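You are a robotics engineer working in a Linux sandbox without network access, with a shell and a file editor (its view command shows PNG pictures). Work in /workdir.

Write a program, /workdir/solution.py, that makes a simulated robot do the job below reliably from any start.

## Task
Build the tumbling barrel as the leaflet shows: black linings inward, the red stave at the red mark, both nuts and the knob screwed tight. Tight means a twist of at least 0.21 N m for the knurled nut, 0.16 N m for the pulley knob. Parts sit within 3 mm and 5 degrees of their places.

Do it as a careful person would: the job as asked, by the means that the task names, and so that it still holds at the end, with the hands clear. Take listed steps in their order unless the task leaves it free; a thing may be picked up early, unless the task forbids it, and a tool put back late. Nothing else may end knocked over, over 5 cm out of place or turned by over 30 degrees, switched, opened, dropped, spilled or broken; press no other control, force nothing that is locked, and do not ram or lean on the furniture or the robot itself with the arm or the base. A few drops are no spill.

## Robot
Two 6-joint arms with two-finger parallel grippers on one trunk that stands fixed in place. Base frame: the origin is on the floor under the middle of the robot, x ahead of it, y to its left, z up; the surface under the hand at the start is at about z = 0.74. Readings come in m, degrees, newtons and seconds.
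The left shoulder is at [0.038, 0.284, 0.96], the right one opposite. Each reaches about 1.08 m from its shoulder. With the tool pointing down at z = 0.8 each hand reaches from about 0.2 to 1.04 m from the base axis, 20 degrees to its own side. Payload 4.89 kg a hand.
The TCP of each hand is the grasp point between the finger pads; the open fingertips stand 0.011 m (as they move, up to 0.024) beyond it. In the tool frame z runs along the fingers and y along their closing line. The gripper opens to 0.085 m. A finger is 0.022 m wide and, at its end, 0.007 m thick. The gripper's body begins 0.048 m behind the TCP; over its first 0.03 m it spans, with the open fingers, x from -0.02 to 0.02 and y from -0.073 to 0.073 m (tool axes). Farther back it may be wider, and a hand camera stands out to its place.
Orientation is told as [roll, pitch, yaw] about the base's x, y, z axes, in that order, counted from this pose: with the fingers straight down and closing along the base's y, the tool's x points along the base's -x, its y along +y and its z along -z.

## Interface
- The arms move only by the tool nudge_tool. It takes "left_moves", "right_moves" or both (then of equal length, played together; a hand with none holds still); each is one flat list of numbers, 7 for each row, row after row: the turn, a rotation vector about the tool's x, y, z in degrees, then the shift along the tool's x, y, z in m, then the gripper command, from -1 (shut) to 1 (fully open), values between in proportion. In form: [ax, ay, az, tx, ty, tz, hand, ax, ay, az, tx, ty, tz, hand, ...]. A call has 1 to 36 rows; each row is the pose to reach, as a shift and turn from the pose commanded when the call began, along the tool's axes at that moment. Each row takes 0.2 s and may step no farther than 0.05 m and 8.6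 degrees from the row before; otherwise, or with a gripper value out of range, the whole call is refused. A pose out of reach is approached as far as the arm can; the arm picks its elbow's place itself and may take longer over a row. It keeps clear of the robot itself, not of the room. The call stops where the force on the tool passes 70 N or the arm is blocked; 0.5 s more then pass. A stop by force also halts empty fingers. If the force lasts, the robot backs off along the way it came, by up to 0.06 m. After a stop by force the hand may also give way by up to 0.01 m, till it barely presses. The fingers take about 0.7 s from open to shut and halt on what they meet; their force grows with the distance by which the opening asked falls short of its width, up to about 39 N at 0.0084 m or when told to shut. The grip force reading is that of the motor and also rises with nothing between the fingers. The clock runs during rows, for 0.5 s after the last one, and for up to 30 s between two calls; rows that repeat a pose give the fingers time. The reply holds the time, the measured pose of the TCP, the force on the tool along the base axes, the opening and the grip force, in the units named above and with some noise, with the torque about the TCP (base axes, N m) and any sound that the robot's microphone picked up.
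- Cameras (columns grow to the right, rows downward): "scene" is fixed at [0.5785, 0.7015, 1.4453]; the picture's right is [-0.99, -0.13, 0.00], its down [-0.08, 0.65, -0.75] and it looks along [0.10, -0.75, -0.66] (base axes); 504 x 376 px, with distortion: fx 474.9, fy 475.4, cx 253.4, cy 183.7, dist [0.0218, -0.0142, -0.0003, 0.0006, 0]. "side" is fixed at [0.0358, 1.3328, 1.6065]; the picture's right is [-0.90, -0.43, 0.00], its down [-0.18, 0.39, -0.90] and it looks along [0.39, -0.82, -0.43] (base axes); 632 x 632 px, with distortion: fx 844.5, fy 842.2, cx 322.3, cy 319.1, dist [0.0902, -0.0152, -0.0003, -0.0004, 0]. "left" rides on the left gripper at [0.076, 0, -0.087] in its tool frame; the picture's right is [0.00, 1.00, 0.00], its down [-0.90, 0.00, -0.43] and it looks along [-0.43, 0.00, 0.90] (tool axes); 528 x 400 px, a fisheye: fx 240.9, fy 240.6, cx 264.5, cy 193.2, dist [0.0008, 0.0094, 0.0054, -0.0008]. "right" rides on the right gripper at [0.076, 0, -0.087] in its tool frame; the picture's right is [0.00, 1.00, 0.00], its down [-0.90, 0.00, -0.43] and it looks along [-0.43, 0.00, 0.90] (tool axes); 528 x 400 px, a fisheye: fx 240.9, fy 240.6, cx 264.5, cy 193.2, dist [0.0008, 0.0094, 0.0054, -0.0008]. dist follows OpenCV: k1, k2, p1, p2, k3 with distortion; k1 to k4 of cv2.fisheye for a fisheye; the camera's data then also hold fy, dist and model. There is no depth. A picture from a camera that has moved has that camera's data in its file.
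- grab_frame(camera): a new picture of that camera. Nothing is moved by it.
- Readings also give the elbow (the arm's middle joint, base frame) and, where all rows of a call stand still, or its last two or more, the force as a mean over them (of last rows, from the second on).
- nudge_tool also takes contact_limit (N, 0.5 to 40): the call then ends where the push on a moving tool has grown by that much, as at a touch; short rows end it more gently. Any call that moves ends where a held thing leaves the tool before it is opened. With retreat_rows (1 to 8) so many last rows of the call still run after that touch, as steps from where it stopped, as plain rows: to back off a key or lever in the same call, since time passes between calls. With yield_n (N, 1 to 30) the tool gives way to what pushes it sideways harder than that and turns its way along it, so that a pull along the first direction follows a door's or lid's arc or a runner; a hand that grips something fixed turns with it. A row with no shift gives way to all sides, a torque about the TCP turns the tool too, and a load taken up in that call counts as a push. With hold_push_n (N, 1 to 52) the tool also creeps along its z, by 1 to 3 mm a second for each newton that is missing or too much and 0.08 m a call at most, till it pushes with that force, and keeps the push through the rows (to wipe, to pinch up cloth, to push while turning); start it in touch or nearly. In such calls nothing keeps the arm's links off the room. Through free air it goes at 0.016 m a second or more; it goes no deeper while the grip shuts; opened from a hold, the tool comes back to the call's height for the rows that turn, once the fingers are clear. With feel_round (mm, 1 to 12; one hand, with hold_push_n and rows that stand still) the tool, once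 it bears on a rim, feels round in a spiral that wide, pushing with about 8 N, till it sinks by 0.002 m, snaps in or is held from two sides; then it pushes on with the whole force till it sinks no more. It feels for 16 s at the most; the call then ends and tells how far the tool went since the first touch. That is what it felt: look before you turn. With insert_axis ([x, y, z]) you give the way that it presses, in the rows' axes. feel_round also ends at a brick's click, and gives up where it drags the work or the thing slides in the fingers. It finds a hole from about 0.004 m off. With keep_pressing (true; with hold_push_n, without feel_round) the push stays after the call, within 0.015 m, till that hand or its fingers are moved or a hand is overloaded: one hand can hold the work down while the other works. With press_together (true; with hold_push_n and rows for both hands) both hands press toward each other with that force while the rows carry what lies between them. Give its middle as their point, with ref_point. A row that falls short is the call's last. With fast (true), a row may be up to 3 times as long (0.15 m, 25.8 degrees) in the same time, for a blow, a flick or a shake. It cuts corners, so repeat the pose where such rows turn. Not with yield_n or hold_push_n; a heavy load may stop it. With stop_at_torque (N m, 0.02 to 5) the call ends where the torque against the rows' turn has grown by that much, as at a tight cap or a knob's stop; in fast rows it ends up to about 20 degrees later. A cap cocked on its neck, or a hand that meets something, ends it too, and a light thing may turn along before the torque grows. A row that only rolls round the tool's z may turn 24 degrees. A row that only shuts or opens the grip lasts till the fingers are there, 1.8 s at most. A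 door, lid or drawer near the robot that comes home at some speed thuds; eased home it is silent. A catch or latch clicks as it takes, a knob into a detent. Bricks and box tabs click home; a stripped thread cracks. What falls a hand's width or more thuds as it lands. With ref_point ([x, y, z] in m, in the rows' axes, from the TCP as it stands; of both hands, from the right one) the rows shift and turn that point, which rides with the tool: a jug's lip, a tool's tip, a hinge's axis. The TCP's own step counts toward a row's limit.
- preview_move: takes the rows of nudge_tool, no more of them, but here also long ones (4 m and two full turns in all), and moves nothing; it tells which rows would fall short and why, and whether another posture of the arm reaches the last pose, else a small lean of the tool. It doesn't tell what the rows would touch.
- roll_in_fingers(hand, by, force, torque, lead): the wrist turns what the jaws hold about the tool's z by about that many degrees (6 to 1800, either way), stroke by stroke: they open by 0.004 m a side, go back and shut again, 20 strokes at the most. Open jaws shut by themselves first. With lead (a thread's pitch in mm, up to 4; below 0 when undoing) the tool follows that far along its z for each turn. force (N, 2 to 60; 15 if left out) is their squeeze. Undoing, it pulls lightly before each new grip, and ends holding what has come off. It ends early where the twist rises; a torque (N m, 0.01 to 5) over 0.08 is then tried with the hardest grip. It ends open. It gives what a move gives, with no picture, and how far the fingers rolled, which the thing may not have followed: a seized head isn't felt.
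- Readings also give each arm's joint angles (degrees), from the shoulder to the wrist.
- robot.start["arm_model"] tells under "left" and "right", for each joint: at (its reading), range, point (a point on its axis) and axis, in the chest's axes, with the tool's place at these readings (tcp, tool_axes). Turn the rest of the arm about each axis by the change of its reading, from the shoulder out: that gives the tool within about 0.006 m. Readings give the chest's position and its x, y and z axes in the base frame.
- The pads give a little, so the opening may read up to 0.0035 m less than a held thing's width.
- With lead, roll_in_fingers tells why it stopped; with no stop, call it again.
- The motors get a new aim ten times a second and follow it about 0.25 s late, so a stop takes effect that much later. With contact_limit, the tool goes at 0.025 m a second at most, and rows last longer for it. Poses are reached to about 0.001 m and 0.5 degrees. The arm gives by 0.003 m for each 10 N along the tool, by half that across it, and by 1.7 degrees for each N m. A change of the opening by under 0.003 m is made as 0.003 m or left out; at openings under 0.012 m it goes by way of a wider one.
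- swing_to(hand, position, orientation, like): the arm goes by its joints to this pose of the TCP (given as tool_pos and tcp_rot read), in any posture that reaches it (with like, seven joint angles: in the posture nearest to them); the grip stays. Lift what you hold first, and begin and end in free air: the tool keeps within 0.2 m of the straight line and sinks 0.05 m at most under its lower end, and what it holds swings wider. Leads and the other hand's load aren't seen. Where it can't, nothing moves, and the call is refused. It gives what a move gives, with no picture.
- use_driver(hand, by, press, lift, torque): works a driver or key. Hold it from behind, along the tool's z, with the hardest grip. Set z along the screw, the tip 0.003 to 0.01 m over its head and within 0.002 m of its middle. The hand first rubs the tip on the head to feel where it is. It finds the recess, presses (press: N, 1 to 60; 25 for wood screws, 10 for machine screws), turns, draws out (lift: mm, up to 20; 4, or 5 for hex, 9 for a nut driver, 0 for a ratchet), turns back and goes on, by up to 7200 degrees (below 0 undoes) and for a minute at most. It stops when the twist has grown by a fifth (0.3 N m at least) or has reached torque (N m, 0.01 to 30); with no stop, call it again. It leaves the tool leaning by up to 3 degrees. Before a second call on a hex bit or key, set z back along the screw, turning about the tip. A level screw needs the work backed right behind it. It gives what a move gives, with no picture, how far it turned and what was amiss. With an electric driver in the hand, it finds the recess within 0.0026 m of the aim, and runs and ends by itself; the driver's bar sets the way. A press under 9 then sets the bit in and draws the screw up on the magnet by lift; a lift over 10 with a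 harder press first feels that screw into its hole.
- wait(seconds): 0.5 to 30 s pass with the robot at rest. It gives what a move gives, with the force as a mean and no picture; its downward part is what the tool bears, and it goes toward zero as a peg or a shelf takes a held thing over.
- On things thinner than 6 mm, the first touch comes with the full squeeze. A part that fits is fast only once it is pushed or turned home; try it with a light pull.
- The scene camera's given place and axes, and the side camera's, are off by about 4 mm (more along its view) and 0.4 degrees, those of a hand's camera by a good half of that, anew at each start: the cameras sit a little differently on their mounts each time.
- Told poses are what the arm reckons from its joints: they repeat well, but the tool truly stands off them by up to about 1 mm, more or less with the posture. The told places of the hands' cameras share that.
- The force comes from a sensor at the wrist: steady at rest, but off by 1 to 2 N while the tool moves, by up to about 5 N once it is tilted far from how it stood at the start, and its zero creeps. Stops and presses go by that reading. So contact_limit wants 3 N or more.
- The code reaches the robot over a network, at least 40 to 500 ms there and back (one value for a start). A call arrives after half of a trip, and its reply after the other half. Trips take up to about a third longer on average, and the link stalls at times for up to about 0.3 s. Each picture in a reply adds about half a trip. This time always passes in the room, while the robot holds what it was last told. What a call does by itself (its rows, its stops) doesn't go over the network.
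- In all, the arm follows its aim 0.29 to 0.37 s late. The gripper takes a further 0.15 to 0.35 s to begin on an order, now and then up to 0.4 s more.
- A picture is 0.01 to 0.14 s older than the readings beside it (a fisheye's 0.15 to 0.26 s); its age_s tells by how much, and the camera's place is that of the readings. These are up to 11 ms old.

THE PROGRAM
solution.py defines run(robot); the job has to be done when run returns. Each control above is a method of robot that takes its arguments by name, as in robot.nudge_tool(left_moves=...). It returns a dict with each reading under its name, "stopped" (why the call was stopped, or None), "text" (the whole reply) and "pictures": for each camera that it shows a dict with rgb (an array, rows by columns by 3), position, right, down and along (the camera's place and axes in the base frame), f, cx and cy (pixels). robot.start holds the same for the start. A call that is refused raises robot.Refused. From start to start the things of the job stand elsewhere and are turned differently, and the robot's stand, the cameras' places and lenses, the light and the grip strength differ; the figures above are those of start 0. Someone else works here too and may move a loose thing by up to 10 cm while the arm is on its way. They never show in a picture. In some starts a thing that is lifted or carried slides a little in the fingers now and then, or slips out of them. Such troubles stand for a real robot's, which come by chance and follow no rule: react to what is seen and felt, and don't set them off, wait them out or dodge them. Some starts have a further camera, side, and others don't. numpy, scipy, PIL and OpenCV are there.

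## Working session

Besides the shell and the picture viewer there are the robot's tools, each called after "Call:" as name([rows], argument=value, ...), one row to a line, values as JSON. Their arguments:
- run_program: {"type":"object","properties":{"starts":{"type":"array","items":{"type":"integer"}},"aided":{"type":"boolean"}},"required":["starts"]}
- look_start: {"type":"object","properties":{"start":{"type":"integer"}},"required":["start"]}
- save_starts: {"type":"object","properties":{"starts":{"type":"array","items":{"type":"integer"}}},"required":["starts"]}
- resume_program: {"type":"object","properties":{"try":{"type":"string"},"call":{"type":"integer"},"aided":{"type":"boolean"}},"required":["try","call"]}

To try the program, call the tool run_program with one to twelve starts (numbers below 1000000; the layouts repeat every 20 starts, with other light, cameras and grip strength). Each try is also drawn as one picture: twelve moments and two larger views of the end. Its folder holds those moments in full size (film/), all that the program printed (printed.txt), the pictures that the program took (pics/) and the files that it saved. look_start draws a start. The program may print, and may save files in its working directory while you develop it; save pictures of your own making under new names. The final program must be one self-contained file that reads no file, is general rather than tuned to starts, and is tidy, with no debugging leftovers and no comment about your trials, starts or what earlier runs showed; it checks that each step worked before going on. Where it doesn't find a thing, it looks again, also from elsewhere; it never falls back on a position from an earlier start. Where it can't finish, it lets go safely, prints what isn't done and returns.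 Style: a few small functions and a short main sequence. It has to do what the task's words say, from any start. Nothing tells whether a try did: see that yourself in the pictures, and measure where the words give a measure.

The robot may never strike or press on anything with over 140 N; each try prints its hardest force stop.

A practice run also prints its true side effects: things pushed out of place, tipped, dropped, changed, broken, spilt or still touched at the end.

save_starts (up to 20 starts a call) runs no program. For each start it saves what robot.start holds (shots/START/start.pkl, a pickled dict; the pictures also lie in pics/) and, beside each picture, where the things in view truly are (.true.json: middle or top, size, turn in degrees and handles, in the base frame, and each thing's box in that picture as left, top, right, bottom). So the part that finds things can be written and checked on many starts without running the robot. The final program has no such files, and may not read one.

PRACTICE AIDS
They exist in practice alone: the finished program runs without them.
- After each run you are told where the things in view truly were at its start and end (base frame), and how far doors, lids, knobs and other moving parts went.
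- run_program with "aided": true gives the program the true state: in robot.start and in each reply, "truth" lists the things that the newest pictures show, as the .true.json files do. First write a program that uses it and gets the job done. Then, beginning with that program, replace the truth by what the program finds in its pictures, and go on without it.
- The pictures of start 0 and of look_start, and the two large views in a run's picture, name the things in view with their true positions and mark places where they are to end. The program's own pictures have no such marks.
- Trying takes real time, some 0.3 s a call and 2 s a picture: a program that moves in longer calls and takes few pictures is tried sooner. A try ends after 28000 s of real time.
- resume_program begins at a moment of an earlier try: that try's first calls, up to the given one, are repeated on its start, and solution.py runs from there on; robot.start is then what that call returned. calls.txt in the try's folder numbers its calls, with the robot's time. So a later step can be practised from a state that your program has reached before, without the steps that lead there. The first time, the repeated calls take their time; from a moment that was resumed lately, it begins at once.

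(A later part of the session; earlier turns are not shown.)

```bash
cd /workdir && cat dev/p1_core.py dev/p2_see.py
```

```text
"""Builds the tumbling barrel: lifter bars, staves, top plate, spacers, nuts, pulley and knob.

Lengths are in metres and angles in degrees. A pose is [x, y, z, lean_x, lean_y, yaw]: the
thing stands upright (a tool points down), is turned by yaw and is then leant about x and y.
"""
import copy
from collections import namedtuple

import cv2
import numpy as np
from scipy import ndimage
from scipy.optimize import least_squares
from scipy.spatial.transform import Rotation

TABLE = 0.74
TOOL_DOWN = np.diag([-1.0, 1.0, -1.0])
CAMERA_PLACE = np.array([0.076, 0.0, -0.087])
CAMERA_AXES = np.array([[0, -0.9032, -0.4293], [1, 0, 0], [0, -0.4293, 0.9032]])
UP, YAW = np.eye(6)[[2, 5]]


class Trouble(Exception):
    """A step did not work."""


# ---------------------------------------------------------------- geometry

def turn(vector):
    return Rotation.from_rotvec(vector, degrees=True).as_matrix()


def wrap(angle, period=360):
    return (angle + period / 2) % period - period / 2


def heading(angle):
    return np.array([np.cos(np.radians(angle)), np.sin(np.radians(angle))])


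def bearing(vector):
    return np.degrees(np.arctan2(vector[1], vector[0]))


def apart(a, b):
    """The distance between two places as seen from above."""
    return np.linalg.norm(np.asarray(a)[..., :2] - np.asarray(b)[..., :2], axis=-1)


def pose_at(xy, z, yaw=0.0, lean=(0.0, 0.0)):
    return np.array([xy[0], xy[1], z, lean[0], lean[1], yaw], float)


def spin(pose):
    """The rotation of a thing that stands at this pose."""
    return turn([pose[3], pose[4], 0]) @ turn([0, 0, pose[5]])


def tool_axes(pose):
    return spin(pose) @ TOOL_DOWN


def pose_of(position, rotation, near_yaw=0.0):
    """The pose with this place and spin."""
    lean = np.cross([0, 0, 1], rotation[:, 2])
    lean *= np.degrees(np.arctan2(np.linalg.norm(lean), rotation[2, 2])) / (np.linalg.norm(lean) + 1e-12)
    yaw = bearing((turn(lean).T @ rotation)[:, 0])
    return np.array([*position, lean[0], lean[1], near_yaw + wrap(yaw - near_yaw)])


def to_world(pose, points):
    return np.asarray(points) @ spin(pose).T + pose[:3]


def compose(frame, pose):
    """A pose that is given in this frame, as seen from outside it."""
    return pose_of(to_world(frame, pose[:3]), spin(frame) @ spin(pose), frame[5] + pose[5])


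def inverse(pose):
    return pose_of(-pose[:3] @ spin(pose), spin(pose).T, -pose[5])


def backed(pose, distance):
    """A tool pose drawn back along the fingers."""
    return compose(pose, distance * UP)


# ---------------------------------------------------------------- arms

class Arm:
    """One arm with its gripper and camera."""

    def __init__(self, robot, side):
        self.robot, self.side = robot, side
        self.base = np.add(robot.start["arm_model"][side]["point"][0], robot.start["chest position"])
        self.inward = 1 if side == "right" else -1
        self.opening, self.load, self.wall = 0.085, None, -np.inf
        self.camera_error, self.tint = np.zeros(6), None
        self.note(robot.start)

    def note(self, reply, aim=None):
        """Takes in the readings. The aim is the pose last commanded; where unknown, the measured one."""
        rotation = Rotation.from_euler("xyz", reply[self.side + "_tcp_rot"], degrees=True).as_matrix()
        joints = reply[self.side + "_joint angles"]
        self.pose = pose_of(reply[self.side + "_tool_pos"], rotation, self.inward * (joints[0] - joints[6]))
        self.force = np.array(reply[self.side + "_ft_force"])
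        self.twist = reply[self.side + "_torque"][2]
        self.width = reply[self.side + "_grip_width"]
        self.aim = self.pose if aim is None or reply["stopped"] else aim
        if self.load is not None and "left the tool" in (reply["stopped"] or ""):
            raise Trouble(f"the {self.load[0].name} has slipped out of the fingers")
        return reply["stopped"]

    def swing(self, place):
        """The bearing of the arm's plane with the wrist at this place; also the middle of the hand's roll."""
        return bearing(place[:3] - self.base) - self.inward * np.degrees(np.arcsin(min(1, 0.134 / apart(place, self.base))))

    def easiest(self, pose, period=360):
        """Of the poses that differ by whole periods of yaw, the one that twists the wrist least."""
        return pose + YAW * (self.swing(pose) + wrap(pose[5] - self.swing(pose), period) - pose[5])

    def wrist(self, pose):
        """The three wrist joints at a pose; None if it is out of reach or they would touch the wall."""
        along = tool_axes(pose)[:, 2]
        hand = pose[:3] - 0.242 * along
        swing = self.swing(hand)
        left = np.append(heading(swing + 90), 0)
        link = np.cross(along, left)
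        middle = hand - 0.1 * link / np.linalg.norm(link)
        joints = np.array([middle - 0.127 * self.inward * left, middle, hand])
        reach = np.linalg.norm(np.cross(joints[0] - self.base, left))
        if 0.2 < reach < 0.811 and abs(pose[5] - swing) < 168 and joints[:, 1].min() > self.wall + 0.07:
            return joints
        return None

    def within_reach(self, pose):
        """The pose, drawn toward the middle of the arm's range as far as is needed to reach it."""
        middle = self.base[:2] + (0.3, 0.15 * self.inward)
        for _ in range(80):
            if self.wrist(pose) is not None:
                break
            pose = pose + pose_at(0.004 * heading(bearing(middle - pose[:2])), 0)
        return pose

    def play(self, poses, **options):
        """One call with a row for each pose. Returns why it was stopped, if it was."""
        if any(self.wrist(pose) is None for pose in poses[-1:] if pose is not self.aim):
            raise Trouble(f"the {self.side} arm cannot reach {np.round(poses[-1], 3)}")
        axes, grip = tool_axes(self.aim), 2 * self.opening / 0.085 - 1
        rows = [[*Rotation.from_matrix(axes.T @ tool_axes(p)).as_rotvec(degrees=True),
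                 *(axes.T @ (p[:3] - self.aim[:3])), grip] for p in poses]
        reply = self.robot.nudge_tool(**{self.side + "_moves": np.ravel(rows).tolist()}, **options)
        return self.note(reply, None if "hold_push_n" in options else poses[-1])

    def rows_to(self, *poses, step=0.04, roll=7):
        rows, last = [], self.aim
        for pose in poses:
            change = pose - last
            count = int(np.ceil(max(np.linalg.norm(change[:3]) / step, np.linalg.norm(change[3:]) / roll, 1e-6)))
            rows += [last + change * (i + 1) / count for i in range(count)]
            last = pose
        return rows

    def go(self, *poses, step=0.04, roll=7):
        """Moves through free air by way of these poses."""
        if any(self.wrist(pose) is None for pose in poses):
            raise Trouble(f"the {self.side} arm cannot reach {np.round(poses[-1], 3)}")
        rows = self.rows_to(*poses, step=step, roll=roll)
        for part in np.array_split(rows, int(np.ceil(len(rows) / 34))):
            stopped = self.play(part)
            if stopped:
                raise Trouble(stopped)

    def travel(self, pose, height=1.0):
        """Rises to a safe height, crosses over and comes down to the pose."""
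        self.go(*[self.within_reach(end + max(0, height - end[2]) * UP) for end in (self.aim, pose)], pose)

    def feel(self, *poses, step=0.002, limit=6):
        """Moves gently by way of these poses. Returns why it was stopped, if it touched something."""
        rows = self.rows_to(*poses, step=step)
        for part in np.array_split(rows, int(np.ceil(len(rows) / 34))):
            stopped = self.play(part, contact_limit=limit)
            if stopped:
                return stopped
        return None

    def grip(self, opening):
        self.opening = float(np.clip(opening, 0, 0.085))
        self.play([self.aim])
        return self.width

    def rest(self):
        self.note(self.robot.wait(seconds=0.5), self.aim)

    def settle(self):
        """Comes to rest in free air and makes up for any gap between the aim and the true pose."""
        wanted = self.aim
        self.rest()
        miss = self.pose - wanted
        miss *= np.abs(miss) > [0.0007] * 3 + [0.35] * 3
        if miss.any() and self.wrist(wanted) is not None:
            self.aim = wanted + miss
            self.go(wanted)
            self.rest()


# ---------------------------------------------------------------- pictures

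def fingertip(width):
    """How far the fingertips stand beyond the TCP at this opening."""
    return np.interp(width, [0, 0.028, 0.04, 0.055, 0.07, 0.085], [0.0238, 0.0233, 0.0222, 0.0198, 0.016, 0.0106])


class View:
    """A picture from a hand's camera. Colours are scaled so that the table is about (1, 1, 1)."""

    def __init__(self, arm, picture):
        self.arm, self.lens, self.pose = arm, picture, arm.pose
        self.clear = self.free_of_fingers(arm.width)
        self.rgb = picture["rgb"].astype(np.float32) + 1
        if arm.tint is None:
            arm.tint = self.table_colour()
        self.rgb /= arm.tint
        bare = self.clear & (np.ptp(self.rgb, axis=2) < 0.07 * self.rgb[..., 1]) & (self.rgb[..., 1] > 0.45)
        if bare.sum() > 3000:
            self.rgb /= np.median(self.rgb[bare])

    def camera(self, error=None):
        error = self.arm.camera_error if error is None else error
        axes = tool_axes(self.pose)
        return self.pose[:3] + axes @ (CAMERA_PLACE + error[:3]), axes @ turn(error[3:]) @ CAMERA_AXES

    def project(self, points, error=None):
        place, axes = self.camera(error)
        x, y, z = np.moveaxis((points - place) @ axes, -1, 0)
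        radius = np.hypot(x, y) + 1e-12
        angle = np.arctan2(radius, z)
        scale = angle * np.polyval([*self.lens["dist"][::-1], 1], np.minimum(angle, 1.5) ** 2) / radius
        return np.stack([self.lens["cx"] + self.lens["f"] * x * scale,
                         self.lens["cy"] + self.lens["fy"] * y * scale], -1)

    def free_of_fingers(self, width):
        """The pixels that show neither the gripper nor the lens's black corners."""
        mask = np.zeros(self.lens["rgb"].shape[:2], np.uint8)
        cv2.circle(mask, (round(self.lens["cx"]), round(self.lens["cy"])), 255, 1, -1)
        half, tip = width / 2, fingertip(width)
        pad = [(0.012, y, z) for y in (half - 0.001, half + 0.015) for z in (tip + 0.001, tip - 0.04)]
        link = [(0.02, half - 0.002, tip - 0.038), (0.02, half + 0.032, tip - 0.034),
                (0.02, 0.003, -0.07), (0.02, 0.08, -0.07)]
        body = [(0.022, y, z) for y in (0, 0.06) for z in (-0.046, -0.085)]
        for corners in (pad, link, body):
            for side in (1, -1):
                points = np.vstack([np.multiply(corners, [x, side, 1]) for x in (1, -1)])
                pixels = self.project(points @ tool_axes(self.pose).T + self.pose[:3])
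                cv2.fillConvexPoly(mask, cv2.convexHull(pixels.round().astype(np.int32)), 0)
        mask[[0, 1, -2, -1]] = 0
        mask[:, [0, 1, -2, -1]] = 0
        return mask > 0

    def without(self, solids):
        """This view, less what these convex solids cover."""
        mask = self.clear.astype(np.uint8)
        for corners in solids:
            between = (corners[:, None] + corners[None]).reshape(-1, 3) / 2
            cv2.fillConvexPoly(mask, cv2.convexHull(self.project(between).round().astype(np.int32)), 0)
        view = copy.copy(self)
        view.clear = mask > 0
        return view

    def from_hand(self):
        """This view, for poses that are counted from the hand's."""
        view = copy.copy(self)
        view.pose = np.zeros(6)
        return view

    def sample(self, pixels):
        """Colours at these pixels, and which of them are in clear view."""
        u, v = pixels.reshape(-1, pixels.shape[-2], 2).astype(np.float32).transpose(2, 0, 1)
        colours = cv2.remap(self.rgb, u, v, cv2.INTER_LINEAR).reshape(*pixels.shape[:-1], 3)
        seen = cv2.remap(self.clear.astype(np.uint8), u, v, cv2.INTER_NEAREST).reshape(pixels.shape[:-1])
        return colours + 1e-3, seen > 0

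    def from_above(self, low, high, z, cell):
        """The level plane at height z as a map: places, colours and what is in clear view."""
        x, y = np.meshgrid(*[np.arange(a, b, cell) for a, b in zip(low, high)], indexing="ij")
        points = np.stack([x, y, np.full_like(x, z)], -1)
        return (points[..., :2], *self.sample(self.project(points)))

    def table_colour(self):
        y = np.clip(self.pose[1], -0.3, 0.2)
        _, colours, seen = self.from_above((0.6, y - 0.28), (0.95, y + 0.28), TABLE, 0.004)
        colours = colours[seen & (colours.min(-1) > 50)]
        hue = np.log(colours[:, ::2] / colours[:, 1:2])
        count, red, blue = np.histogram2d(*hue.T, bins=np.arange(-0.8, 0.8, 0.02))
        i, j = np.unravel_index(ndimage.gaussian_filter(count, 1).argmax(), count.shape)
        return np.median(colours[np.abs(hue - [red[i] + 0.01, blue[j] + 0.01]).max(1) < 0.04], axis=0)


def look(arm):
    arm.settle()
    return View(arm, arm.robot.grab_frame(camera=arm.side)["pictures"][arm.side])


# ---------------------------------------------------------------- fitting outlines

# An edge sample is a row: point, direction, the colour that its left side (seen from above) has
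# more of, and the side from which it shows: its right (1), its left (-1) or any (0), as a vector.
BRIGHT, WARM, RED, BLUE, ANY = np.array([[0.5, 0.4, 0.1], [1, 0, -1], [1, -1, 0], [-0.7, 0, 0.7], [0, 0, 0]])


def edge(start, end, colour, count, shows=0, margin=0.15):
    start, end = np.array(start, float), np.array(end, float)
    way = (end - start) / np.linalg.norm(end - start)
    return np.array([[*(start + (end - start) * s), *way, *colour, *(shows * np.cross(way, UP[:3]))]
                     for s in np.linspace(margin, 1 - margin, count)])


def polygon(corners, z, colour, count, shows=0, margin=0.15):
    corners = [(x, y, z) for x, y in corners]
    return np.vstack([edge(a, b, colour, count, shows, margin) for a, b in zip(corners, np.roll(corners, -1, 0))])


def rectangle(middle, half, angle=0.0):
    corners = np.multiply([(1, 1), (-1, 1), (-1, -1), (1, -1)], half)
    return corners @ np.array([heading(angle), heading(angle + 90)]) + middle


def circle(radius, z, colour, count, shows=0, middle=(0, 0)):
    return np.array([[*(middle + radius * heading(a)), z, *heading(a + 90), 0, *colour, *(shows * heading(a)), 0]
                     for a in np.arange(count) * 360 / count])


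def shifted(model, pose):
    """A model's edges as they lie when it stands at this pose."""
    return np.hstack([to_world(pose, model[:, :3]), model[:, 3:6] @ spin(pose).T, model[:, 6:9], model[:, 9:] @ spin(pose).T])


def agreement(change, colour):
    """How much a change of colour across an edge goes the expected way."""
    return np.where(colour.any(-1), np.sum(change * colour, -1), np.linalg.norm(change, axis=-1) / 1.7)


def find_edges(view, model, pose, reach, error):
    """For each sample in view: its row, the pixel of the best edge across it, the way across and the contrast."""
    points, ways = to_world(pose, model[:, :3]), model[:, 3:6] @ spin(pose).T
    facing = np.sum(model[:, 9:] @ spin(pose).T * (view.camera(error)[0] - points), 1)
    pixels = view.project(points, error)
    along = view.project(points + 1e-4 * ways, error) - pixels
    along /= np.linalg.norm(along, axis=1, keepdims=True)
    across = along[:, ::-1] * [-1, 1]
    steps = np.arange(-reach - 2, reach + 2.01, 0.25)
    grid = pixels[:, None] + steps[:, None] * across[:, None]
    colours, seen = view.sample(np.stack([grid + k * along[:, None] for k in (-1, 0, 1)]))
    slope = -4 * ndimage.gaussian_filter1d(colours.mean(0), 2.4, axis=1, order=1)[:, 7:-7]
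    score = agreement(slope, model[:, None, 6:9])
    best = score[:, 1:-1].argmax(1) + 1
    before, peak, after = (score[np.arange(len(best)), best + k] for k in (-1, 0, 1))
    offset = steps[7 + best] + 0.125 * np.clip((before - after) / (before - 2 * peak + after - 1e-9), -2, 2)
    rows = np.flatnonzero((seen[1, :, 8:-8].all(1) | (model is FINGERS)) & (facing >= 0))
    return rows, (pixels + offset[:, None] * across)[rows], across[rows], peak[rows]


FINGERS = np.vstack([edge((x, side * y, z), (to_x, side * to_y, to_z), -side * BRIGHT, count, margin=0.25)
                     for side in (1, -1) for x, y, z, to_x, to_y, to_z, count in (
                         (-0.0096, 0.04225, -0.009, 0.0096, 0.04225, -0.009, 5),
                         (0.0096, 0.04225, -0.009, 0.0096, 0.04225, 0.011, 5),
                         (-0.0096, 0.05055, -0.009, -0.0096, 0.04225, -0.009, 3),
                         (-0.0096, 0.05055, 0.003, -0.0096, 0.05055, -0.009, 3))])


def fit(views, model, pose, free=(0, 1, 5), reaches=(5, 3, 1.5), calibrate=False):
    """Lays a model's edges on those in the views, changing the free entries of its pose.

    Returns the pose and the share of the edges in view that then match. With calibrate, the
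    camera's mounting error is solved as well, with the open fingers as a second mark.
    """
    state = np.concatenate([pose, views[0].arm.camera_error])
    free = list(free) + list(range(6, 12)) * calibrate
    scale = np.repeat([0.001, 0.06 / model[:, :3].std(0).max(), 0.001, 0.3], 3)[free]
    start = state[free]
    sights = [(view, model, state[:6]) for view in views] + [(view, FINGERS, view.pose) for view in views] * calibrate

    def misses(change):
        state[free] = start + change * scale
        gaps = [np.sum((view.project(to_world(at, edges[rows, :3]), state[6:]) - pixels) * across, 1) * (contrast > 0.012)
                for (view, edges, at), (rows, pixels, across, contrast) in zip(sights, found)]
        return np.concatenate(gaps + [0.02 * change])

    change = np.zeros(len(free))
    for reach in reaches:
        found = [find_edges(*sight, reach, state[6:]) for sight in sights]
        change = least_squares(misses, change, loss="cauchy", f_scale=max(0.3, reach / 6), max_nfev=30).x
        left = misses(change)[:-len(free)]
    match = np.sum((np.abs(left) < 0.7) & (left != 0)) / max(len(left), min(0.3 * len(model), 40) * len(views))
    if calibrate and match > 0.6:
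        views[0].arm.camera_error = state[6:].copy()
    return state[:6].copy(), match


def contrast_at(view, model, pose, shifts, step):
    """For each shift of the pose, how well the colours on both sides of the model's edges agree with it."""
    points, inward = to_world(pose, model[:, :3]), np.cross([0, 0, 1], model[:, 3:6]) @ spin(pose).T
    (left, seen), (right, _) = [view.sample(view.project(points + side * step * inward + shifts[:, None]))
                                for side in (1, -1)]
    return np.sum(np.clip(agreement(left - right, model[:, 6:9]), -0.15, 0.15) * seen, 1)


def search(views, model, pose, yaws, span, step=0.004, free=(0, 1)):
    """Tries the model all round this pose, fits it at the likeliest places and returns the best fit."""
    offsets = np.arange(-span, span + step / 2, step)
    shifts = np.stack(np.meshgrid(offsets, offsets, [0.0]), -1).reshape(-1, 3)
    turned = [pose + yaw * YAW for yaw in yaws]
    scores = np.array([sum(contrast_at(view, model[::2], at, shifts, 0.8 * step) for view in views) for at in turned])
    peaks = ndimage.maximum_filter(scores.reshape(len(yaws), len(offsets), -1), 5).reshape(scores.shape) == scores
    likeliest = np.argwhere(peaks)[np.argsort(-scores[peaks])[:4]]
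    free += (5,) * (len(yaws) > 1)
    return max((fit(views, model, turned[i] + [*shifts[j], 0, 0, 0], free) for i, j in likeliest), key=lambda f: f[1])
```

```bash
cd /workdir && cat dev/p3_models.py; sed -n 1,200p dev/p4_find.py
```

```text
# ---------------------------------------------------------------- the parts

# Heights over the table.
RACK_FLOOR, GROOVE_FLOOR, FOOT_TOP, ROD_TOP, SHAFT_TOP = 0.006, 0.012, 0.03, 0.168, 0.196
PLATE_SEAT, SPACER_SEAT, NUT_SEAT, PULLEY_SEAT, KNOB_SEAT = 0.124, 0.142, 0.1505, 0.166, 0.182
MARK, ROD_SPAN, STAVE_RING, SOCKET_SPAN = -67.5, 0.085, 0.0629, 0.03
PITCH, THREAD = 0.00125, 0.0075
RACK_BASE = (0, 0.0215), (0.094, 0.0995)
STAVE_SLOTS = [(u, v) for u in (-0.075, -0.025, 0.025, 0.075) for v in (-0.04, 0.04)]
BAR_SLOTS = [(-0.04, 0.105), (0.04, 0.105)]


def octagon(apothem):
    return [apothem / np.cos(np.pi / 8) * heading(a) for a in range(0, 360, 45)]


def disc(radius, height, colour, count=32):
    """The outline of an upright cylinder."""
    return np.vstack([circle(radius, height, colour, count, shows=-1), circle(radius, 0, colour, count, shows=1)])


def post(section, length, chamfer):
    """The corners of an upright prism with chamfered ends, standing on its origin."""
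    section = np.array(section)
    end = section - chamfer * np.sign(section)
    rings = (0, end), (chamfer, section), (length - chamfer, section), (length, end)
    return np.array([[*corner, z] for z, ring in rings for corner in ring])


def outline(corners):
    """The edges of a post's faces, each to be seen only from in front of its face."""
    low, high = np.split(corners[4:12], 2)
    low, high = low - 0.5 * corners[4, 2] * UP[:3], high + 0.5 * corners[4, 2] * UP[:3]
    faces = [high, low[::-1]] + [np.array([low[i - 1], high[i - 1], high[i], low[i]]) for i in range(4)]
    rows = []
    for face in faces:
        normal = np.cross(face[1] - face[0], face[2] - face[1])
        normal *= np.sign(normal @ (face[0] - corners.mean(0))) / np.linalg.norm(normal)
        for a, b in zip(face, np.roll(face, 1, 0)):
            rows += [[*row[:9], *normal] for row in edge(a, b, ANY, 2 + int(np.linalg.norm(b - a) / 0.02), margin=0.2)]
    return np.array(rows)


def corners_of(kind, pose):
    """The corners of a convex solid that covers a thing."""
    return to_world(pose, kind.corners if isinstance(kind, Post) else post(octagon(kind.radius), kind.height + 0.001, 0))


def hue(colours):
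    """How much redder than the table, how much bluer, and how bright."""
    return np.log(colours[..., 0] / colours[..., 1]), np.log(colours[..., 2] / colours[..., 1]), colours[..., 1]


def is_table(red, blue, light):
    return (np.hypot(red, blue) < 0.07) & (light > 0.4)


def is_wood(red, blue, light):
    return (red - blue > 0.18) & (light > 0.25)


def is_red(red, blue, light):
    return (red > 0.5) & (red + blue > 0.3)


# A part's pose is that of the middle of its underside. It looks the same after a turn by its
# period, and is gripped across its width, above the height of its shoulder. For one that does not
# stand right, raised is what it becomes by the quarter turn that brings its x axis up.
Part = namedtuple("Part", "name radius height coloured edges period width shoulder raised", defaults=(0, 0, None))
Post = namedtuple("Post", "name radius height corners edges period width raised", defaults=(None,))

FOOT = Part("foot", 0.1, 0.03, is_wood, np.vstack([
    polygon(octagon(0.0571), 0.03, BRIGHT, 8), polygon(octagon(0.0687), 0.03, -BRIGHT, 8),
    *[polygon(rectangle((x, 0), 0.0065), 0.03, -BRIGHT, 3, margin=0.3) for x in (-SOCKET_SPAN, SOCKET_SPAN)],
    polygon(rectangle(0.0833 * heading(MARK), (0.009, 0.016), MARK), 0.03, RED, 4, margin=0.25),
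    circle(0.1, 0.03, WARM, 64, shows=-1)]), 360)
ROD_TIPS = np.vstack([circle(0.003, ROD_TOP - 0.001, -WARM, 12, middle=(x, 0)) for x in (-ROD_SPAN, ROD_SPAN)])
PLATE = Part("top plate", 0.1, 0.018, is_wood, np.vstack([
    circle(0.1, 0.018, WARM, 64, shows=-1), circle(0.0253, 0.018, -WARM, 24, shows=1),
    *[circle(0.00465, 0.018, -BRIGHT, 16, middle=(x, 0)) for x in (-ROD_SPAN, ROD_SPAN)]]), 180, 0.03, 0.023)
RACK = Part("stave holder", 0.095, 0.022, lambda red, blue, light: (blue - red > 0.25) & (light < 0.9),
            polygon(rectangle(*RACK_BASE), 0.022, BLUE, 12, shows=-1), 360)
SPACER = Part("spacer", 0.0104, 0.008, lambda red, blue, light: blue - red > 0.45,
              disc(0.0107, 0.008, 0.7 * BLUE - 0.5 * BRIGHT), 5, 0.0215)
NUT = Part("nut", 0.0133, 0.013, lambda red, blue, light: (red - blue > 0.12) & (light > 0.15) | (light > 1.35),
           np.vstack([disc(0.0133, 0.013, ANY), circle(0.0049, 0.013, -BRIGHT, 16, shows=1)]), 5, 0.0275)
PULLEY = Part("pulley", 0.0275, 0.016, lambda red, blue, light: (blue - red > 0.08) & (blue - red < 0.5) & (light > 0.3),
              np.vstack([circle(0.0279, 0.016, -WARM, 48, shows=-1),
                         polygon(rectangle((0, 0), 0.0065), 0.016, -BRIGHT, 8)]), 90, 0.056)
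KNOB = Part("knob", 0.016, 0.018, lambda red, blue, light: (light < 0.4) & (abs(blue - red - 0.15) < 0.3),
            disc(0.0154, 0.018, -BRIGHT), 5, 0.0335)
STAVE = Post("stave", 0.028, 0.12,
             post([(-0.005, -0.02725), (0.005, -0.02325), (0.005, 0.02325), (-0.005, 0.02725)], 0.12, 0.0015),
             polygon(rectangle((0, 0), (0.005, 0.025)), 0.119, WARM, 3), 360, 0.01)
BAR = Post("lifter bar", 0.009, 0.108, post(rectangle((0, 0), 0.006), 0.108, 0.001),
           polygon(rectangle((0, 0), 0.006), 0.108, BRIGHT, 2, margin=0.3), 180, 0.012)


def rims(part):
    """Points just inside both rims of a round part."""
    return np.vstack([circle(0.45 * part.width, z, ANY, 20) for z in (0.0007, part.height - 0.0007)])[:, :3]


def on_its_rim(part):
    """A round part as it lies on its rim, with its top toward x."""
    period = 360 if part is KNOB or part is NUT else 180
    return part._replace(height=part.width, period=period, shoulder=part.radius - 0.01, raised=part)


def on_its_side(kind, pose):
    """A fallen post as a part that lies with its top toward x, and that part's pose."""
    gripped = kind._replace(width=0.053 if kind is STAVE else kind.width)
    sides = [compose(pose, kind.height / 2 * UP + yaw * YAW) for yaw in range(0, 360, kind.period // 2)]
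    under = compose(max(sides, key=lambda side: spin(side)[2, 0]), pose_at((-kind.width / 2, 0), 0, 0, (0, 90)))
    return Part(kind.name, 0.06, kind.width, None, None, kind.period, gripped.width, 0, gripped), under + 180 * YAW


UPTURNED_KNOB = KNOB._replace(edges=np.vstack([disc(0.0163, 0.018, -BRIGHT), circle(0.0047, 0.018, -BRIGHT, 16)]),
                              raised=on_its_rim(KNOB))


# ---------------------------------------------------------------- finding things

MAP_LOW, MAP_HIGH, CELL = np.array([0.25, -0.85]), np.array([1.25, 0.6]), 0.0025
PARKING = {"left": (0.35, 0.45), "right": (0.35, -0.35)}
LOOKOUTS = {"left": [(0.6, 0.22), (0.84, 0.2)], "right": [(0.55, -0.33), (0.84, -0.33), (0.8, -0.05), (0.55, 0.0)]}
Block = namedtuple("Block", "pose radius height half", defaults=((0, 0),))


def share(mask, inner, outer):
    """For each cell of a map, the share of a ring round it that lies in the mask."""
    steps = np.arange(-int(outer / CELL), int(outer / CELL) + 1) * CELL
    distance = np.hypot(*np.meshgrid(steps, steps))
    ring = ((distance >= inner) & (distance <= outer)).astype(np.float32)
    return cv2.filter2D(mask.astype(np.float32), -1, ring / ring.sum(), borderType=cv2.BORDER_CONSTANT)


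def spots(views, part):
    """Where a patch of the part's colour and size lies on the table: (score, pose), best first."""
    found = []
    for view in views:
        places, colours, seen = view.from_above(MAP_LOW, MAP_HIGH, TABLE + 0.7 * part.height, CELL)
        inside, around = part.coloured(*hue(colours)) & seen, is_table(*hue(colours)) & seen
        rim = part.radius + 0.003 + 0.3 * part.height
        score = share(inside, 0.4 * part.radius, 0.9 * part.radius) * share(around, rim, rim + 0.008 + 0.1 * rim)
        score = cv2.GaussianBlur(score, (0, 0), 0.1 * part.radius / CELL)
        score /= 1 + 2 * apart(places, view.camera()[0]) ** 2
        for cell in zip(*np.nonzero((score > 0.08) & (score == ndimage.maximum_filter(score, 15)))):
            found.append((score[cell], pose_at(places[cell], TABLE)))
    kept = []
    for score, pose in sorted(found, key=lambda spot: -spot[0]):
        if all(apart(pose, other) > 1.5 * part.radius for _, other in kept):
            kept.append((score, pose))
    return kept


def find_large(views, part, edges, span, least, taken=()):
    """The pose at which the model fits best, of the free places where the part's colour shows; or None."""
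    places = [pose for _, pose in spots(views, part) if all(apart(pose, other) > 0.15 for other in taken)]
    fits = [search([min(views, key=lambda view: apart(view.camera()[0], pose))], edges, pose,
                   range(0, part.period, 5), span, free=(0, 1, 2)) for pose in places[:3]]
    pose, match = max(fits, key=lambda found: found[1], default=(None, 0))
    return pose_at(pose, TABLE, pose[5]) if match > least else None


def turned_to_mark(views, foot):
    """Of the eight turns at which the foot's groove looks the same, the one that has the red mark in its place."""
    mark = [(*(radius * heading(MARK + angle)), FOOT_TOP) for radius in (0.08, 0.087) for angle in (-6, 0, 6)]

    def redness(pose):
        samples = [view.sample(view.project(to_world(pose, mark))) for view in views]
        return sum(np.sum(is_red(*hue(colours)) & seen) for colours, seen in samples)

    return max((foot + 45 * eighth * YAW for eighth in range(8)), key=redness)


def coloured_share(views, part, points):
    """The share of these points, as far as they are in view, that have the part's colour."""
    samples = [view.sample(view.project(points)) for view in views]
    coloured = sum(np.sum(part.coloured(*hue(colours)) & seen, -1) for colours, seen in samples)
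    return coloured / np.maximum(sum(seen.sum(-1) for _, seen in samples), points.shape[-2] / 2)


def find_flat(views, part, pose, span, step, free=(0, 1)):
    """The kind and pose of a round part that lies flat about this pose, and by how much it passes as such."""
    found = []
    for kind in (KNOB, UPTURNED_KNOB) if part is KNOB else (part,):
        at, match = search(views, kind.edges, pose, range(0, kind.period, 5), span, step, free)
        found.append((at, min(match + 0.15 * (part is KNOB) - 0.6, coloured_share(views, part, to_world(at, rims(part))) - 0.15)))
    pose, margin = max(found, key=lambda option: option[1])
    hole, face = (sum(view.sample(view.project(to_world(pose, circle(radius, part.height, ANY, 12)[:, :3])))[0].mean()
                      for view in views) for radius in (0.0015, 0.009))
    return UPTURNED_KNOB if part is KNOB and hole < 0.6 * face else part, pose, margin


def find_lying(views, part, pose, span, step):
    """The pose at which a round part on its rim best covers its colour about this pose, and how well."""
    offsets = np.arange(-span, span + step / 2, step)
    shifts = np.stack(np.meshgrid(offsets, offsets, [0.0]), -1).reshape(-1, 1, 3)
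    points, yaws = to_world(pose_at((-part.height / 2, 0), part.width / 2, 0, (0, 90)), rims(part)), np.arange(-90, 90, 7.5)
    scores = np.array([coloured_share(views, part, to_world(pose + yaw * YAW, points) + shifts) for yaw in yaws])
    smooth = ndimage.gaussian_filter(scores.reshape(len(yaws), len(offsets), -1), 0.8, mode=("wrap", "constant", "constant"))
    i, j = np.unravel_index(smooth.argmax(), scores.shape)
    return pose + pose_at(shifts[j, 0], 0, yaws[i]), scores[i, j]


def square_turn(view, pose):
    """By how much the pulley's square hole is turned from this pose, told by the slopes of brightness round it."""
    points = np.insert(np.mgrid[-25:26, -25:26].transpose(1, 2, 0) * 0.0004, 2, PULLEY.height, -1)
    light = view.sample(view.project(to_world(pose, points)))[0].mean(-1)
    along, across = np.gradient(ndimage.gaussian_filter(light, 1))
    return np.angle(np.sum((along ** 2 + across ** 2) * np.exp(4j * np.arctan2(across, along))), deg=True) / 4


def gap_to(block, points):
    local = (points - block.pose[:3]) @ spin(block.pose)
    aside = np.linalg.norm(np.maximum(np.abs(local[..., :2]) - block.half, 0), axis=-1) - block.radius
    return np.hypot(np.maximum(aside, 0), np.maximum(local[..., 2] - block.height, 0))


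class Bench:
    """What is known of the table and of the things on it."""

    def __init__(self):
        self.foot = self.rack = self.stray = self.last_held = None
        self.stock = [(BAR, pose_at(slot, RACK_FLOOR)) for slot in BAR_SLOTS]
        self.stock += [(STAVE, pose_at(slot, RACK_FLOOR)) for slot in STAVE_SLOTS]
        self.wanted = [PLATE, SPACER, SPACER, NUT, NUT, PULLEY, KNOB]
        self.loose, self.built, self.tried, self.attempt = [], [], [], 0
        self.ever_bare, self.to_tall = False, np.ones((1, 1))

    def has(self, seat):
        return any(taken is seat for _, taken in self.built)

    def rack_edges(self):
        return np.vstack([RACK.edges] + [shifted(kind.edges, slot) for kind, slot in self.stock])

    def barrel_edges(self):
        """The foot's edges; once the top plate is on, its own and those of the topmost parts on it."""
        parts = [(kind, seat) for kind, seat in self.built if isinstance(kind, Part)]
        edges = np.zeros((0, 12)) if parts else np.vstack([FOOT.edges, ROD_TIPS]) if self.built else FOOT.edges
        for kind, seat in parts:
            edges = np.vstack([edges[apart(edges, seat) > kind.radius + 0.001], shifted(kind.edges, seat)])
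        return edges

    def things(self):
        """The kind and pose of the foot and of all that belongs on it."""
        things = [(kind, compose(self.rack, slot)) for kind, slot in self.stock] + self.loose + [(FOOT, self.foot)]
        return things + [(kind, compose(self.foot, seat)) for kind, seat in self.built]

    def posts(self):
        """The corners of each stave and bar that may hide something, as long as the top plate is not on."""
        return [corners_of(*thing) for thing in self.things() if isinstance(thing[0], Post) and PLATE in self.wanted]

    def blocks(self, but=None):
        """Simple solids that cover the known things."""
        things = self.things()
        blocks = [Block(pose, kind.radius, kind.height) if isinstance(kind, Part)
                  else Block(pose, 0, kind.height, kind.corners.max(0)[:2]) for kind, pose in things if pose is not but]
        blocks += [Block(pose, 0.026, 0.072) for kind, pose in things if pose is not but and kind is PLATE]
        blocks += [Block(compose(self.foot, pose_at((x, 0), 0)), 0.005, ROD_TOP) for x in (-ROD_SPAN, ROD_SPAN)]
        return blocks + [self.rack_block()]

    def rack_block(self):
        return Block(compose(self.rack, pose_at(RACK_BASE[0], 0)), 0, RACK.height, RACK_BASE[1])

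    def room(self, points, but=None, over=0):
        """How far each point is from the nearest thing that reaches higher than this over the table."""
        cells = np.moveaxis((points[..., :2] - MAP_LOW) / CELL, -1, 0)
        to_tall = ndimage.map_coordinates(self.to_tall, cells, order=0, mode="nearest")
        blocks = [block for block in self.blocks(but) if block.pose[2] + block.height > TABLE + over + 0.001]
        return np.min([to_tall] + [gap_to(block, points) for block in blocks], 0)

    def ground(self, places, radius):
        """The height of the highest thing within this radius of each place."""
        points = np.insert(places[..., :2], 2, TABLE, -1)
        return np.max([(block.pose[2] + block.height - TABLE) * (gap_to(block, points) < radius)
                       for block in self.blocks()], 0)

    def read_large(self, views):
        """Finds the foot and the stave holder, if they are not known yet. Returns whether both are."""
        if self.foot is None:
            foot = find_large(views, FOOT, FOOT.edges, 0.012, 0.5)
            self.foot = None if foot is None else turned_to_mark(views, foot)
        if self.rack is None:
            self.rack = find_large(views, RACK, self.rack_edges(), 0.088, 0.33)
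        return self.foot is not None and self.rack is not None

    def lacks(self, part):
        return sum(kind is part for kind, _ in self.loose) < sum(kind is part for kind in self.wanted)

    def read_loose(self, views):
        """Finds the parts that still lie on the table. Each place goes to the part that suits it best."""
        plate = find_large(views, PLATE, PLATE.edges, 0.012, 0.38, [self.foot]) if PLATE in self.wanted else None
        self.loose = [] if plate is None else [(PLATE, plate)]
        barrel = FOOT._replace(height=FOOT_TOP if PLATE in self.wanted else NUT_SEAT)
        beside = [view.without([corners_of(barrel, self.foot)]) for view in views]
        found = [(score * 0.7 ** sum(apart(pose, place) < 0.015 for place in self.tried), part, pose)
                 for part in (SPACER, NUT, PULLEY, KNOB) if self.lacks(part) for score, pose in spots(beside, part)
                 if score > 0.35 and apart(pose, self.foot) > 0.1 and self.room(pose[None, :3], over=np.inf) > 0
                 and gap_to(self.rack_block(), pose[:3]) > 0]
        for _, part, pose in sorted(found, key=lambda spot: -spot[0]):
            if self.lacks(part) and all(apart(pose, other) > max(kind.radius, part.radius) for kind, other in self.loose):
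                self.loose.append((part, pose))

    def read_on_top(self, views, part, seat_height):
        """Looks for a part that has fallen on the top plate or over its seat."""
        known = [corners_of(kind, pose) for kind, pose in self.things() if isinstance(kind, Part) and kind.radius < 0.03]
        views = [view.without(known) for view in views]
        _, pose, margin = max((find_flat(views, part, self.foot + height * UP, 0.1, 0.003, (0, 1, 2, 3, 4))
                               for height in (SPACER_SEAT, seat_height)), key=lambda found: found[2])
        if margin > 0 and pose[2] > TABLE + PLATE_SEAT:
            self.loose.append((part, pose if np.linalg.norm(pose[3:5]) > 6 else pose_at(pose, pose[2], pose[5])))

    def read_table(self, views):
        """Finds the table's front and right edges, and where tall things such as the leaflet stand."""
        maps = [view.from_above(MAP_LOW, MAP_HIGH, TABLE, CELL) for view in views]
        bare = np.any([is_table(*hue(colours)) & seen for _, colours, seen in maps], 0)
        labels, _ = ndimage.label(ndimage.binary_opening(bare, iterations=3))
```

```bash
cd /workdir && sed -n 200,430p dev/p4_find.py
```

```text
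        labels, _ = ndimage.label(ndimage.binary_opening(bare, iterations=3))
        self.ever_bare |= labels == np.bincount(labels[labels > 0]).argmax()
        self.front, self.wall = MAP_LOW + CELL * np.array([np.argmax(self.ever_bare.sum(k) > 80) for k in (1, 0)])
        points = np.insert(maps[0][0], 2, TABLE, -1)
        unknown = ~self.ever_bare & (points[..., 0] > self.front)
        unknown &= np.min([gap_to(block, points) for block in self.blocks()], 0) > 0.015
        self.to_tall = CELL * ndimage.distance_transform_edt(ndimage.distance_transform_edt(unknown) * CELL < 0.02) - 0.02


def park(arm):
    arm.travel(pose_at(PARKING[arm.side], 1.06), 1.06)


def overview(arm, again=0):
    """Views of the table from above; from other places each time that it is taken again."""
    views, yaw = [], (0, 70, -70, 140)[again % 4]
    for x, y in LOOKOUTS[arm.side]:
        arm.travel(arm.within_reach(pose_at((x, y + 0.07 * (again % 4) * arm.inward), 1.06, yaw)), 1.06)
        views.append(look(arm))
    return views


def survey(left, right, bench):
    """Finds everything on the table."""
    for again in range(3):
        views = overview(left, again)
        park(left)
        views += overview(right, again)
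        if bench.read_large(views):
            bench.read_loose(views)
            bench.read_table(views)
            right.wall = bench.wall
            return
        park(right)
    raise Trouble("the barrel's foot or the stave holder is not to be seen")


def look_over(arm, bench, again=0):
    views = overview(arm, again)
    bench.read_loose(views)
    bench.read_table(views)


def place_of(arm, bench, part):
    """Where such a part lies, any on the barrel first; the table is looked over again while none is known."""
    for again in range(4):
        known = [pose for kind, pose in bench.loose if kind is part]
        if known:
            return min(known, key=lambda pose: apart(pose, arm.base) - 10 * pose[2])
        look_over(arm, bench, again)
    raise Trouble(f"the {part.name} is not to be seen")


def carried_solids(arm):
    """The corners of what the hand holds."""
    return [] if arm.load is None else [corners_of(arm.load[0], compose(arm.pose, arm.load[1]))]


def measure_barrel(arm, bench, calibrate=False):
    """Updates the barrel's pose from three views, and returns them. Calibrating also measures the camera's mount."""
    if calibrate:
        arm.opening = 0.085
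    for _ in range(3):
        views, middle = [], bearing(bench.foot[:3] - arm.base)
        for turned, z, ahead in ((-85, 0.94, 0.03), (0, 1.02, -0.06), (85, 0.94, 0.03)):
            z, ahead = (z, ahead) if calibrate else (1.05, -0.04)
            arm.travel(arm.within_reach(pose_at(bench.foot[:2] + ahead * heading(middle + turned), z, middle + turned)), z)
            views.append(look(arm).without(carried_solids(arm)))
        pose, match = fit([view.without(bench.posts()) for view in views], bench.barrel_edges(), bench.foot,
                          reaches=(14, 9, 5, 3, 1.5, 1.5) if calibrate else (5, 3, 1.5), calibrate=calibrate)
        if match > (0.6 if calibrate else 0.4) and apart(pose, bench.foot) < 0.02:
            bench.foot = pose
            return views
        bench.foot, _ = search(views, bench.barrel_edges(), bench.foot, range(-20, 21, 5), 0.12)
    raise Trouble("the barrel is not to be seen")


def barrel_has_moved(bench, view):
    pose, match = fit([view.without(carried_solids(view.arm) + bench.posts())], bench.barrel_edges(), bench.foot)
    return match < 0.3 or apart(pose, bench.foot) > 0.0018 or abs(pose[5] - bench.foot[5]) > 2.5


def measure_rack(arm, bench):
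    """Looks down at the stave holder and updates its pose."""
    for again in range(4):
        yaw = (0, 0, 90, -90)[again]
        arm.travel(arm.within_reach(pose_at(bench.rack[:2] + 0.05 * heading(yaw), 1.02, yaw)))
        view = look(arm)
        pose, match = fit([view], bench.rack_edges(), bench.rack, reaches=(6, 4, 2.5, 1.5))
        if match > 0.43:
            bench.rack = pose
            return
        pose, match = search([view], bench.rack_edges(), bench.rack, range(-45, 46, 5), 0.12)
        if match > 0.33:
            bench.rack = pose
    raise Trouble("the stave holder is not to be seen")


def read_staves(arm, bench):
    """Looks at the staves from one side. Puts the red one first and notes which way each black lining faces."""
    arm.travel(arm.within_reach(arm.easiest(compose(bench.rack, pose_at((-0.1, 0), 0.28)))))
    view = look(arm)

    def colour(slot, x, z):
        points = to_world(compose(bench.rack, slot), [(x, y, z) for y in np.linspace(-0.015, 0.015, 7)])
        return hue(np.median(view.sample(view.project(points))[0], 0))

    slots = sorted((pose_at(slot, RACK_FLOOR) for slot in STAVE_SLOTS), key=lambda slot: -colour(slot, 0, 0.12)[0])
    slots[1:] = sorted(slots[1:], key=lambda slot: apart(compose(bench.rack, slot), bench.foot))
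    if not is_red(*colour(slots[0], 0, 0.12)):
        raise Trouble("the red stave is not to be seen")
    faces = [colour(slot, -0.005, 0.1) for slot in slots]
    bench.stock[2:] = [(STAVE, slot + 180 * YAW * (red - blue < 0.3)) for slot, (red, blue, _) in zip(slots, faces)]


def has_slid(view):
    """Whether the held part has moved in the fingers."""
    part, held = view.arm.load
    return abs(fit([view.from_hand()], part.edges, held, (0,), (7, 3, 1.5))[0][0] - held[0]) > 0.0023


def slide_of_post(view):
    """How far the held post has slid along the fingers: its ends must show as edges, its top as plain."""
    kind, held = view.arm.load
    view, rings = view.from_hand(), to_world(held, kind.corners).reshape(4, 4, 3)
    shifts = np.mgrid[-4:5, 0:1, -64:7].reshape(3, -1).T * (0.0004, 0, 0.0005)

    def strength(ring, side, inward=0):
        ends = sorted(rings[ring] + (inward, 0, 0), key=lambda corner: side * corner[0])[:2]
        pixels = view.project(np.linspace(*ends, 9)[2:-2] + shifts[:, None])
        step = np.linalg.norm(np.log(view.sample(pixels + (0, 1))[0] / view.sample(pixels - (0, 1))[0]).mean(1), axis=1)
        return step / (step + 0.2)

    score = 0.7 * strength(0, 1) + 0.4 * strength(2, 1) + 0.6 * strength(3, 1) + strength(3, -1)
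    score -= np.max([strength(3, -1, -inward) for inward in np.arange(0.004, np.ptp(rings[..., 0]) - 0.004, 0.001)], 0)
    slide = shifts[np.argmax(score + 0.15 * (np.abs(shifts[:, 2]) < 0.0015)), 2]
    return slide * (slide < -0.0025)


def views_round(arm, place, again=0):
    """Views of a place from above and from four sides."""
    arm.opening, views = 0.085, []
    for turned, back in ((-135, 0.09), (-45, 0.09), (0, -0.06), (45, 0.09), (135, 0.09)):
        yaw = arm.swing(place) + turned + 20 * (0, 1, -1)[again % 3]
        arm.travel(arm.within_reach(pose_at(place[:2] - back * heading(yaw), 0.98, yaw)), 0.98)
        views.append(look(arm))
    return views


def likeness(view, bench, kind):
    """How well each pixel suits a post's plain faces, and how well a stave's lining or a bar's shaded sides."""
    red, blue, light = hue(cv2.GaussianBlur(view.rgb, (0, 0), 0.7))
    if kind is STAVE:
        unexplained = view.without([corners_of(*thing) for thing in bench.things()]).clear
        suits = ((red - blue > 0.18) * (light > 0.1) * np.where(unexplained, 1, 0.55),
                 (red - blue < 0.3) & (light < np.where(blue - red < 0.27, 0.45, 0.3)))
    else:
        white = (blue - red > 0.04) & (blue - red < 0.25) & (light > 0.45)
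        white &= cv2.blur(np.float32(white), (45, 45)) < 0.45
        suits = white & (light > 1), np.maximum(0.65 * white, 0.45 * is_table(red, blue, light))
    return cv2.GaussianBlur(np.float32((2 * np.dstack(suits) - 1) * view.clear[..., None]), (0, 0), 1.2)


def guess_post(views, bench, kind, near, tilt):
    """Poses with about this tilt at which a post covers most of its colours: random ones, improved by trial."""
    random, half = np.random.default_rng(0), np.ptp(kind.corners, axis=0) / 2
    normals = np.eye(3)[random.choice(3, 200, p=1 / half / np.sum(1 / half))] * random.choice([-1, 1], (200, 1))
    points = np.where(normals, normals, random.uniform(-1, 1, (200, 3))) * half
    lined = (normals[:, 0] > 0) & np.all(np.abs(points[:, 1:]) < (0.021, 0.045), 1)
    maps = [likeness(view, bench, kind) for view in views]

    def cover(middles, turns, count):
        places, outward = middles[:, None] + points[:count] @ turns.swapaxes(1, 2), normals[:count] @ turns.swapaxes(1, 2)
        second = lined[:count] if kind is STAVE else outward[..., 2] < 0.6
        total = 0
        for view, suits in zip(views, maps):
            rays = view.camera()[0] - places
            size = np.maximum(np.sum(outward * rays, -1), 0) / np.linalg.norm(rays, axis=-1)
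            found = cv2.remap(suits, np.float32(view.project(places)), None, cv2.INTER_LINEAR)
            total += np.mean(size * np.where(second, found[..., 1], found[..., 0]), 1)
        lowest = middles[:, 2] - np.abs(turns[:, 2]) @ half - TABLE
        astray = (middles[:, 0] < bench.front) | (bench.room(middles, over=np.inf) < 0.02)
        return total - astray - 100 * np.abs(lowest - np.clip(lowest, 0, FOOT_TOP))

    angles = random.uniform(0, 360, 15000), tilt * random.choice([-1, 1, -0.87, 0.87], 15000)
    turns = Rotation.from_euler("ZY", np.transpose(angles), degrees=True).as_matrix()
    middles = np.insert(random.normal(near[:2], 0.02 + tilt / 1500, (15000, 2)), 2, TABLE + np.abs(turns[:, 2]) @ half, 1)
    middles[::2, 2] += bench.ground(middles[::2], 0.001)
    scores = cover(middles, turns, 40)
    for keep, spread in zip(np.linspace(100, 30, 16).astype(int), np.geomspace(1, 0.15, 16)):
        best = np.argsort(-scores)[:keep]
        change = random.normal(0, spread, (16, keep, 6)) * random.integers(0, 2, (16, keep, 6)) * (10, 10, 10, 10, 10, 20)
        change[:2] = [[0 * YAW], [180 * YAW]]
        middles = (middles[best] + change[..., :3] / 1000).reshape(-1, 3)
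        turns = np.tile(turns[best], (16, 1, 1)) @ turn(change[..., 3:].reshape(-1, 3))
        scores = cover(middles, turns, 200)
        kept = scores.reshape(16, keep).argmax(0) * keep + np.arange(keep)
        middles, turns, scores = middles[kept], turns[kept], scores[kept]
    order = np.argsort(-scores)
    for rank, i in enumerate(order):
        if scores[i] > 0 and np.all(apart(middles[order[:rank]], middles[i]) > 0.015):
            axes = turns[i] @ turn([180 * (turns[i][2, 2] < 0), 0, 0])
            yield pose_of(middles[i] - half[2] * axes[:, 2], axes)


def foot_first(views, pose, near):
    """A lying stave's pose, counted from the end with the wide bare margin, or else from the end nearer to its fall."""
    def doubt(pose):
        margin = to_world(pose, [(0.005, y, 0.015) for y in (-0.01, 0, 0.01)])
        light = sum(view.sample(view.project(margin))[0].mean() for view in views)
        return apart(pose, near) - light * (spin(pose)[2, 0] > 0.5)

    return min(pose, compose(pose, pose_at((0, 0), STAVE.height, 0, (180, 0))), key=doubt)


def find_post(views, bench, kind, near):
    """The pose of a stave or bar that stands or lies about this place; None if it is not to be seen."""
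    views = [view.without(bench.posts()) for view in views]
    fits = [fit(views, outline(kind.corners), pose + roll * YAW, range(6), (4, 3, 2, 1.5, 1.5))
            for tilt in (0, 90) for pose in guess_post(views, bench, kind, near, tilt)
            for roll in ((0, 30, 60) if kind is BAR else (0,))]
    pose, match = max(fits, key=lambda found: found[1], default=(None, 0))
    if match < 0.47:
        return None
    if np.linalg.norm(pose[3:5]) < 3:
        pose = pose_at(to_world(pose, kind.height / 2 * UP[:3]), pose[2], pose[5])
    if np.linalg.norm(pose[3:5]) > 40 and kind is STAVE:
        pose = foot_first(views, pose, near)
    lowest = corners_of(kind, pose)[:, 2].min() - TABLE
    return pose - lowest * (lowest < 0.0045) * UP
```

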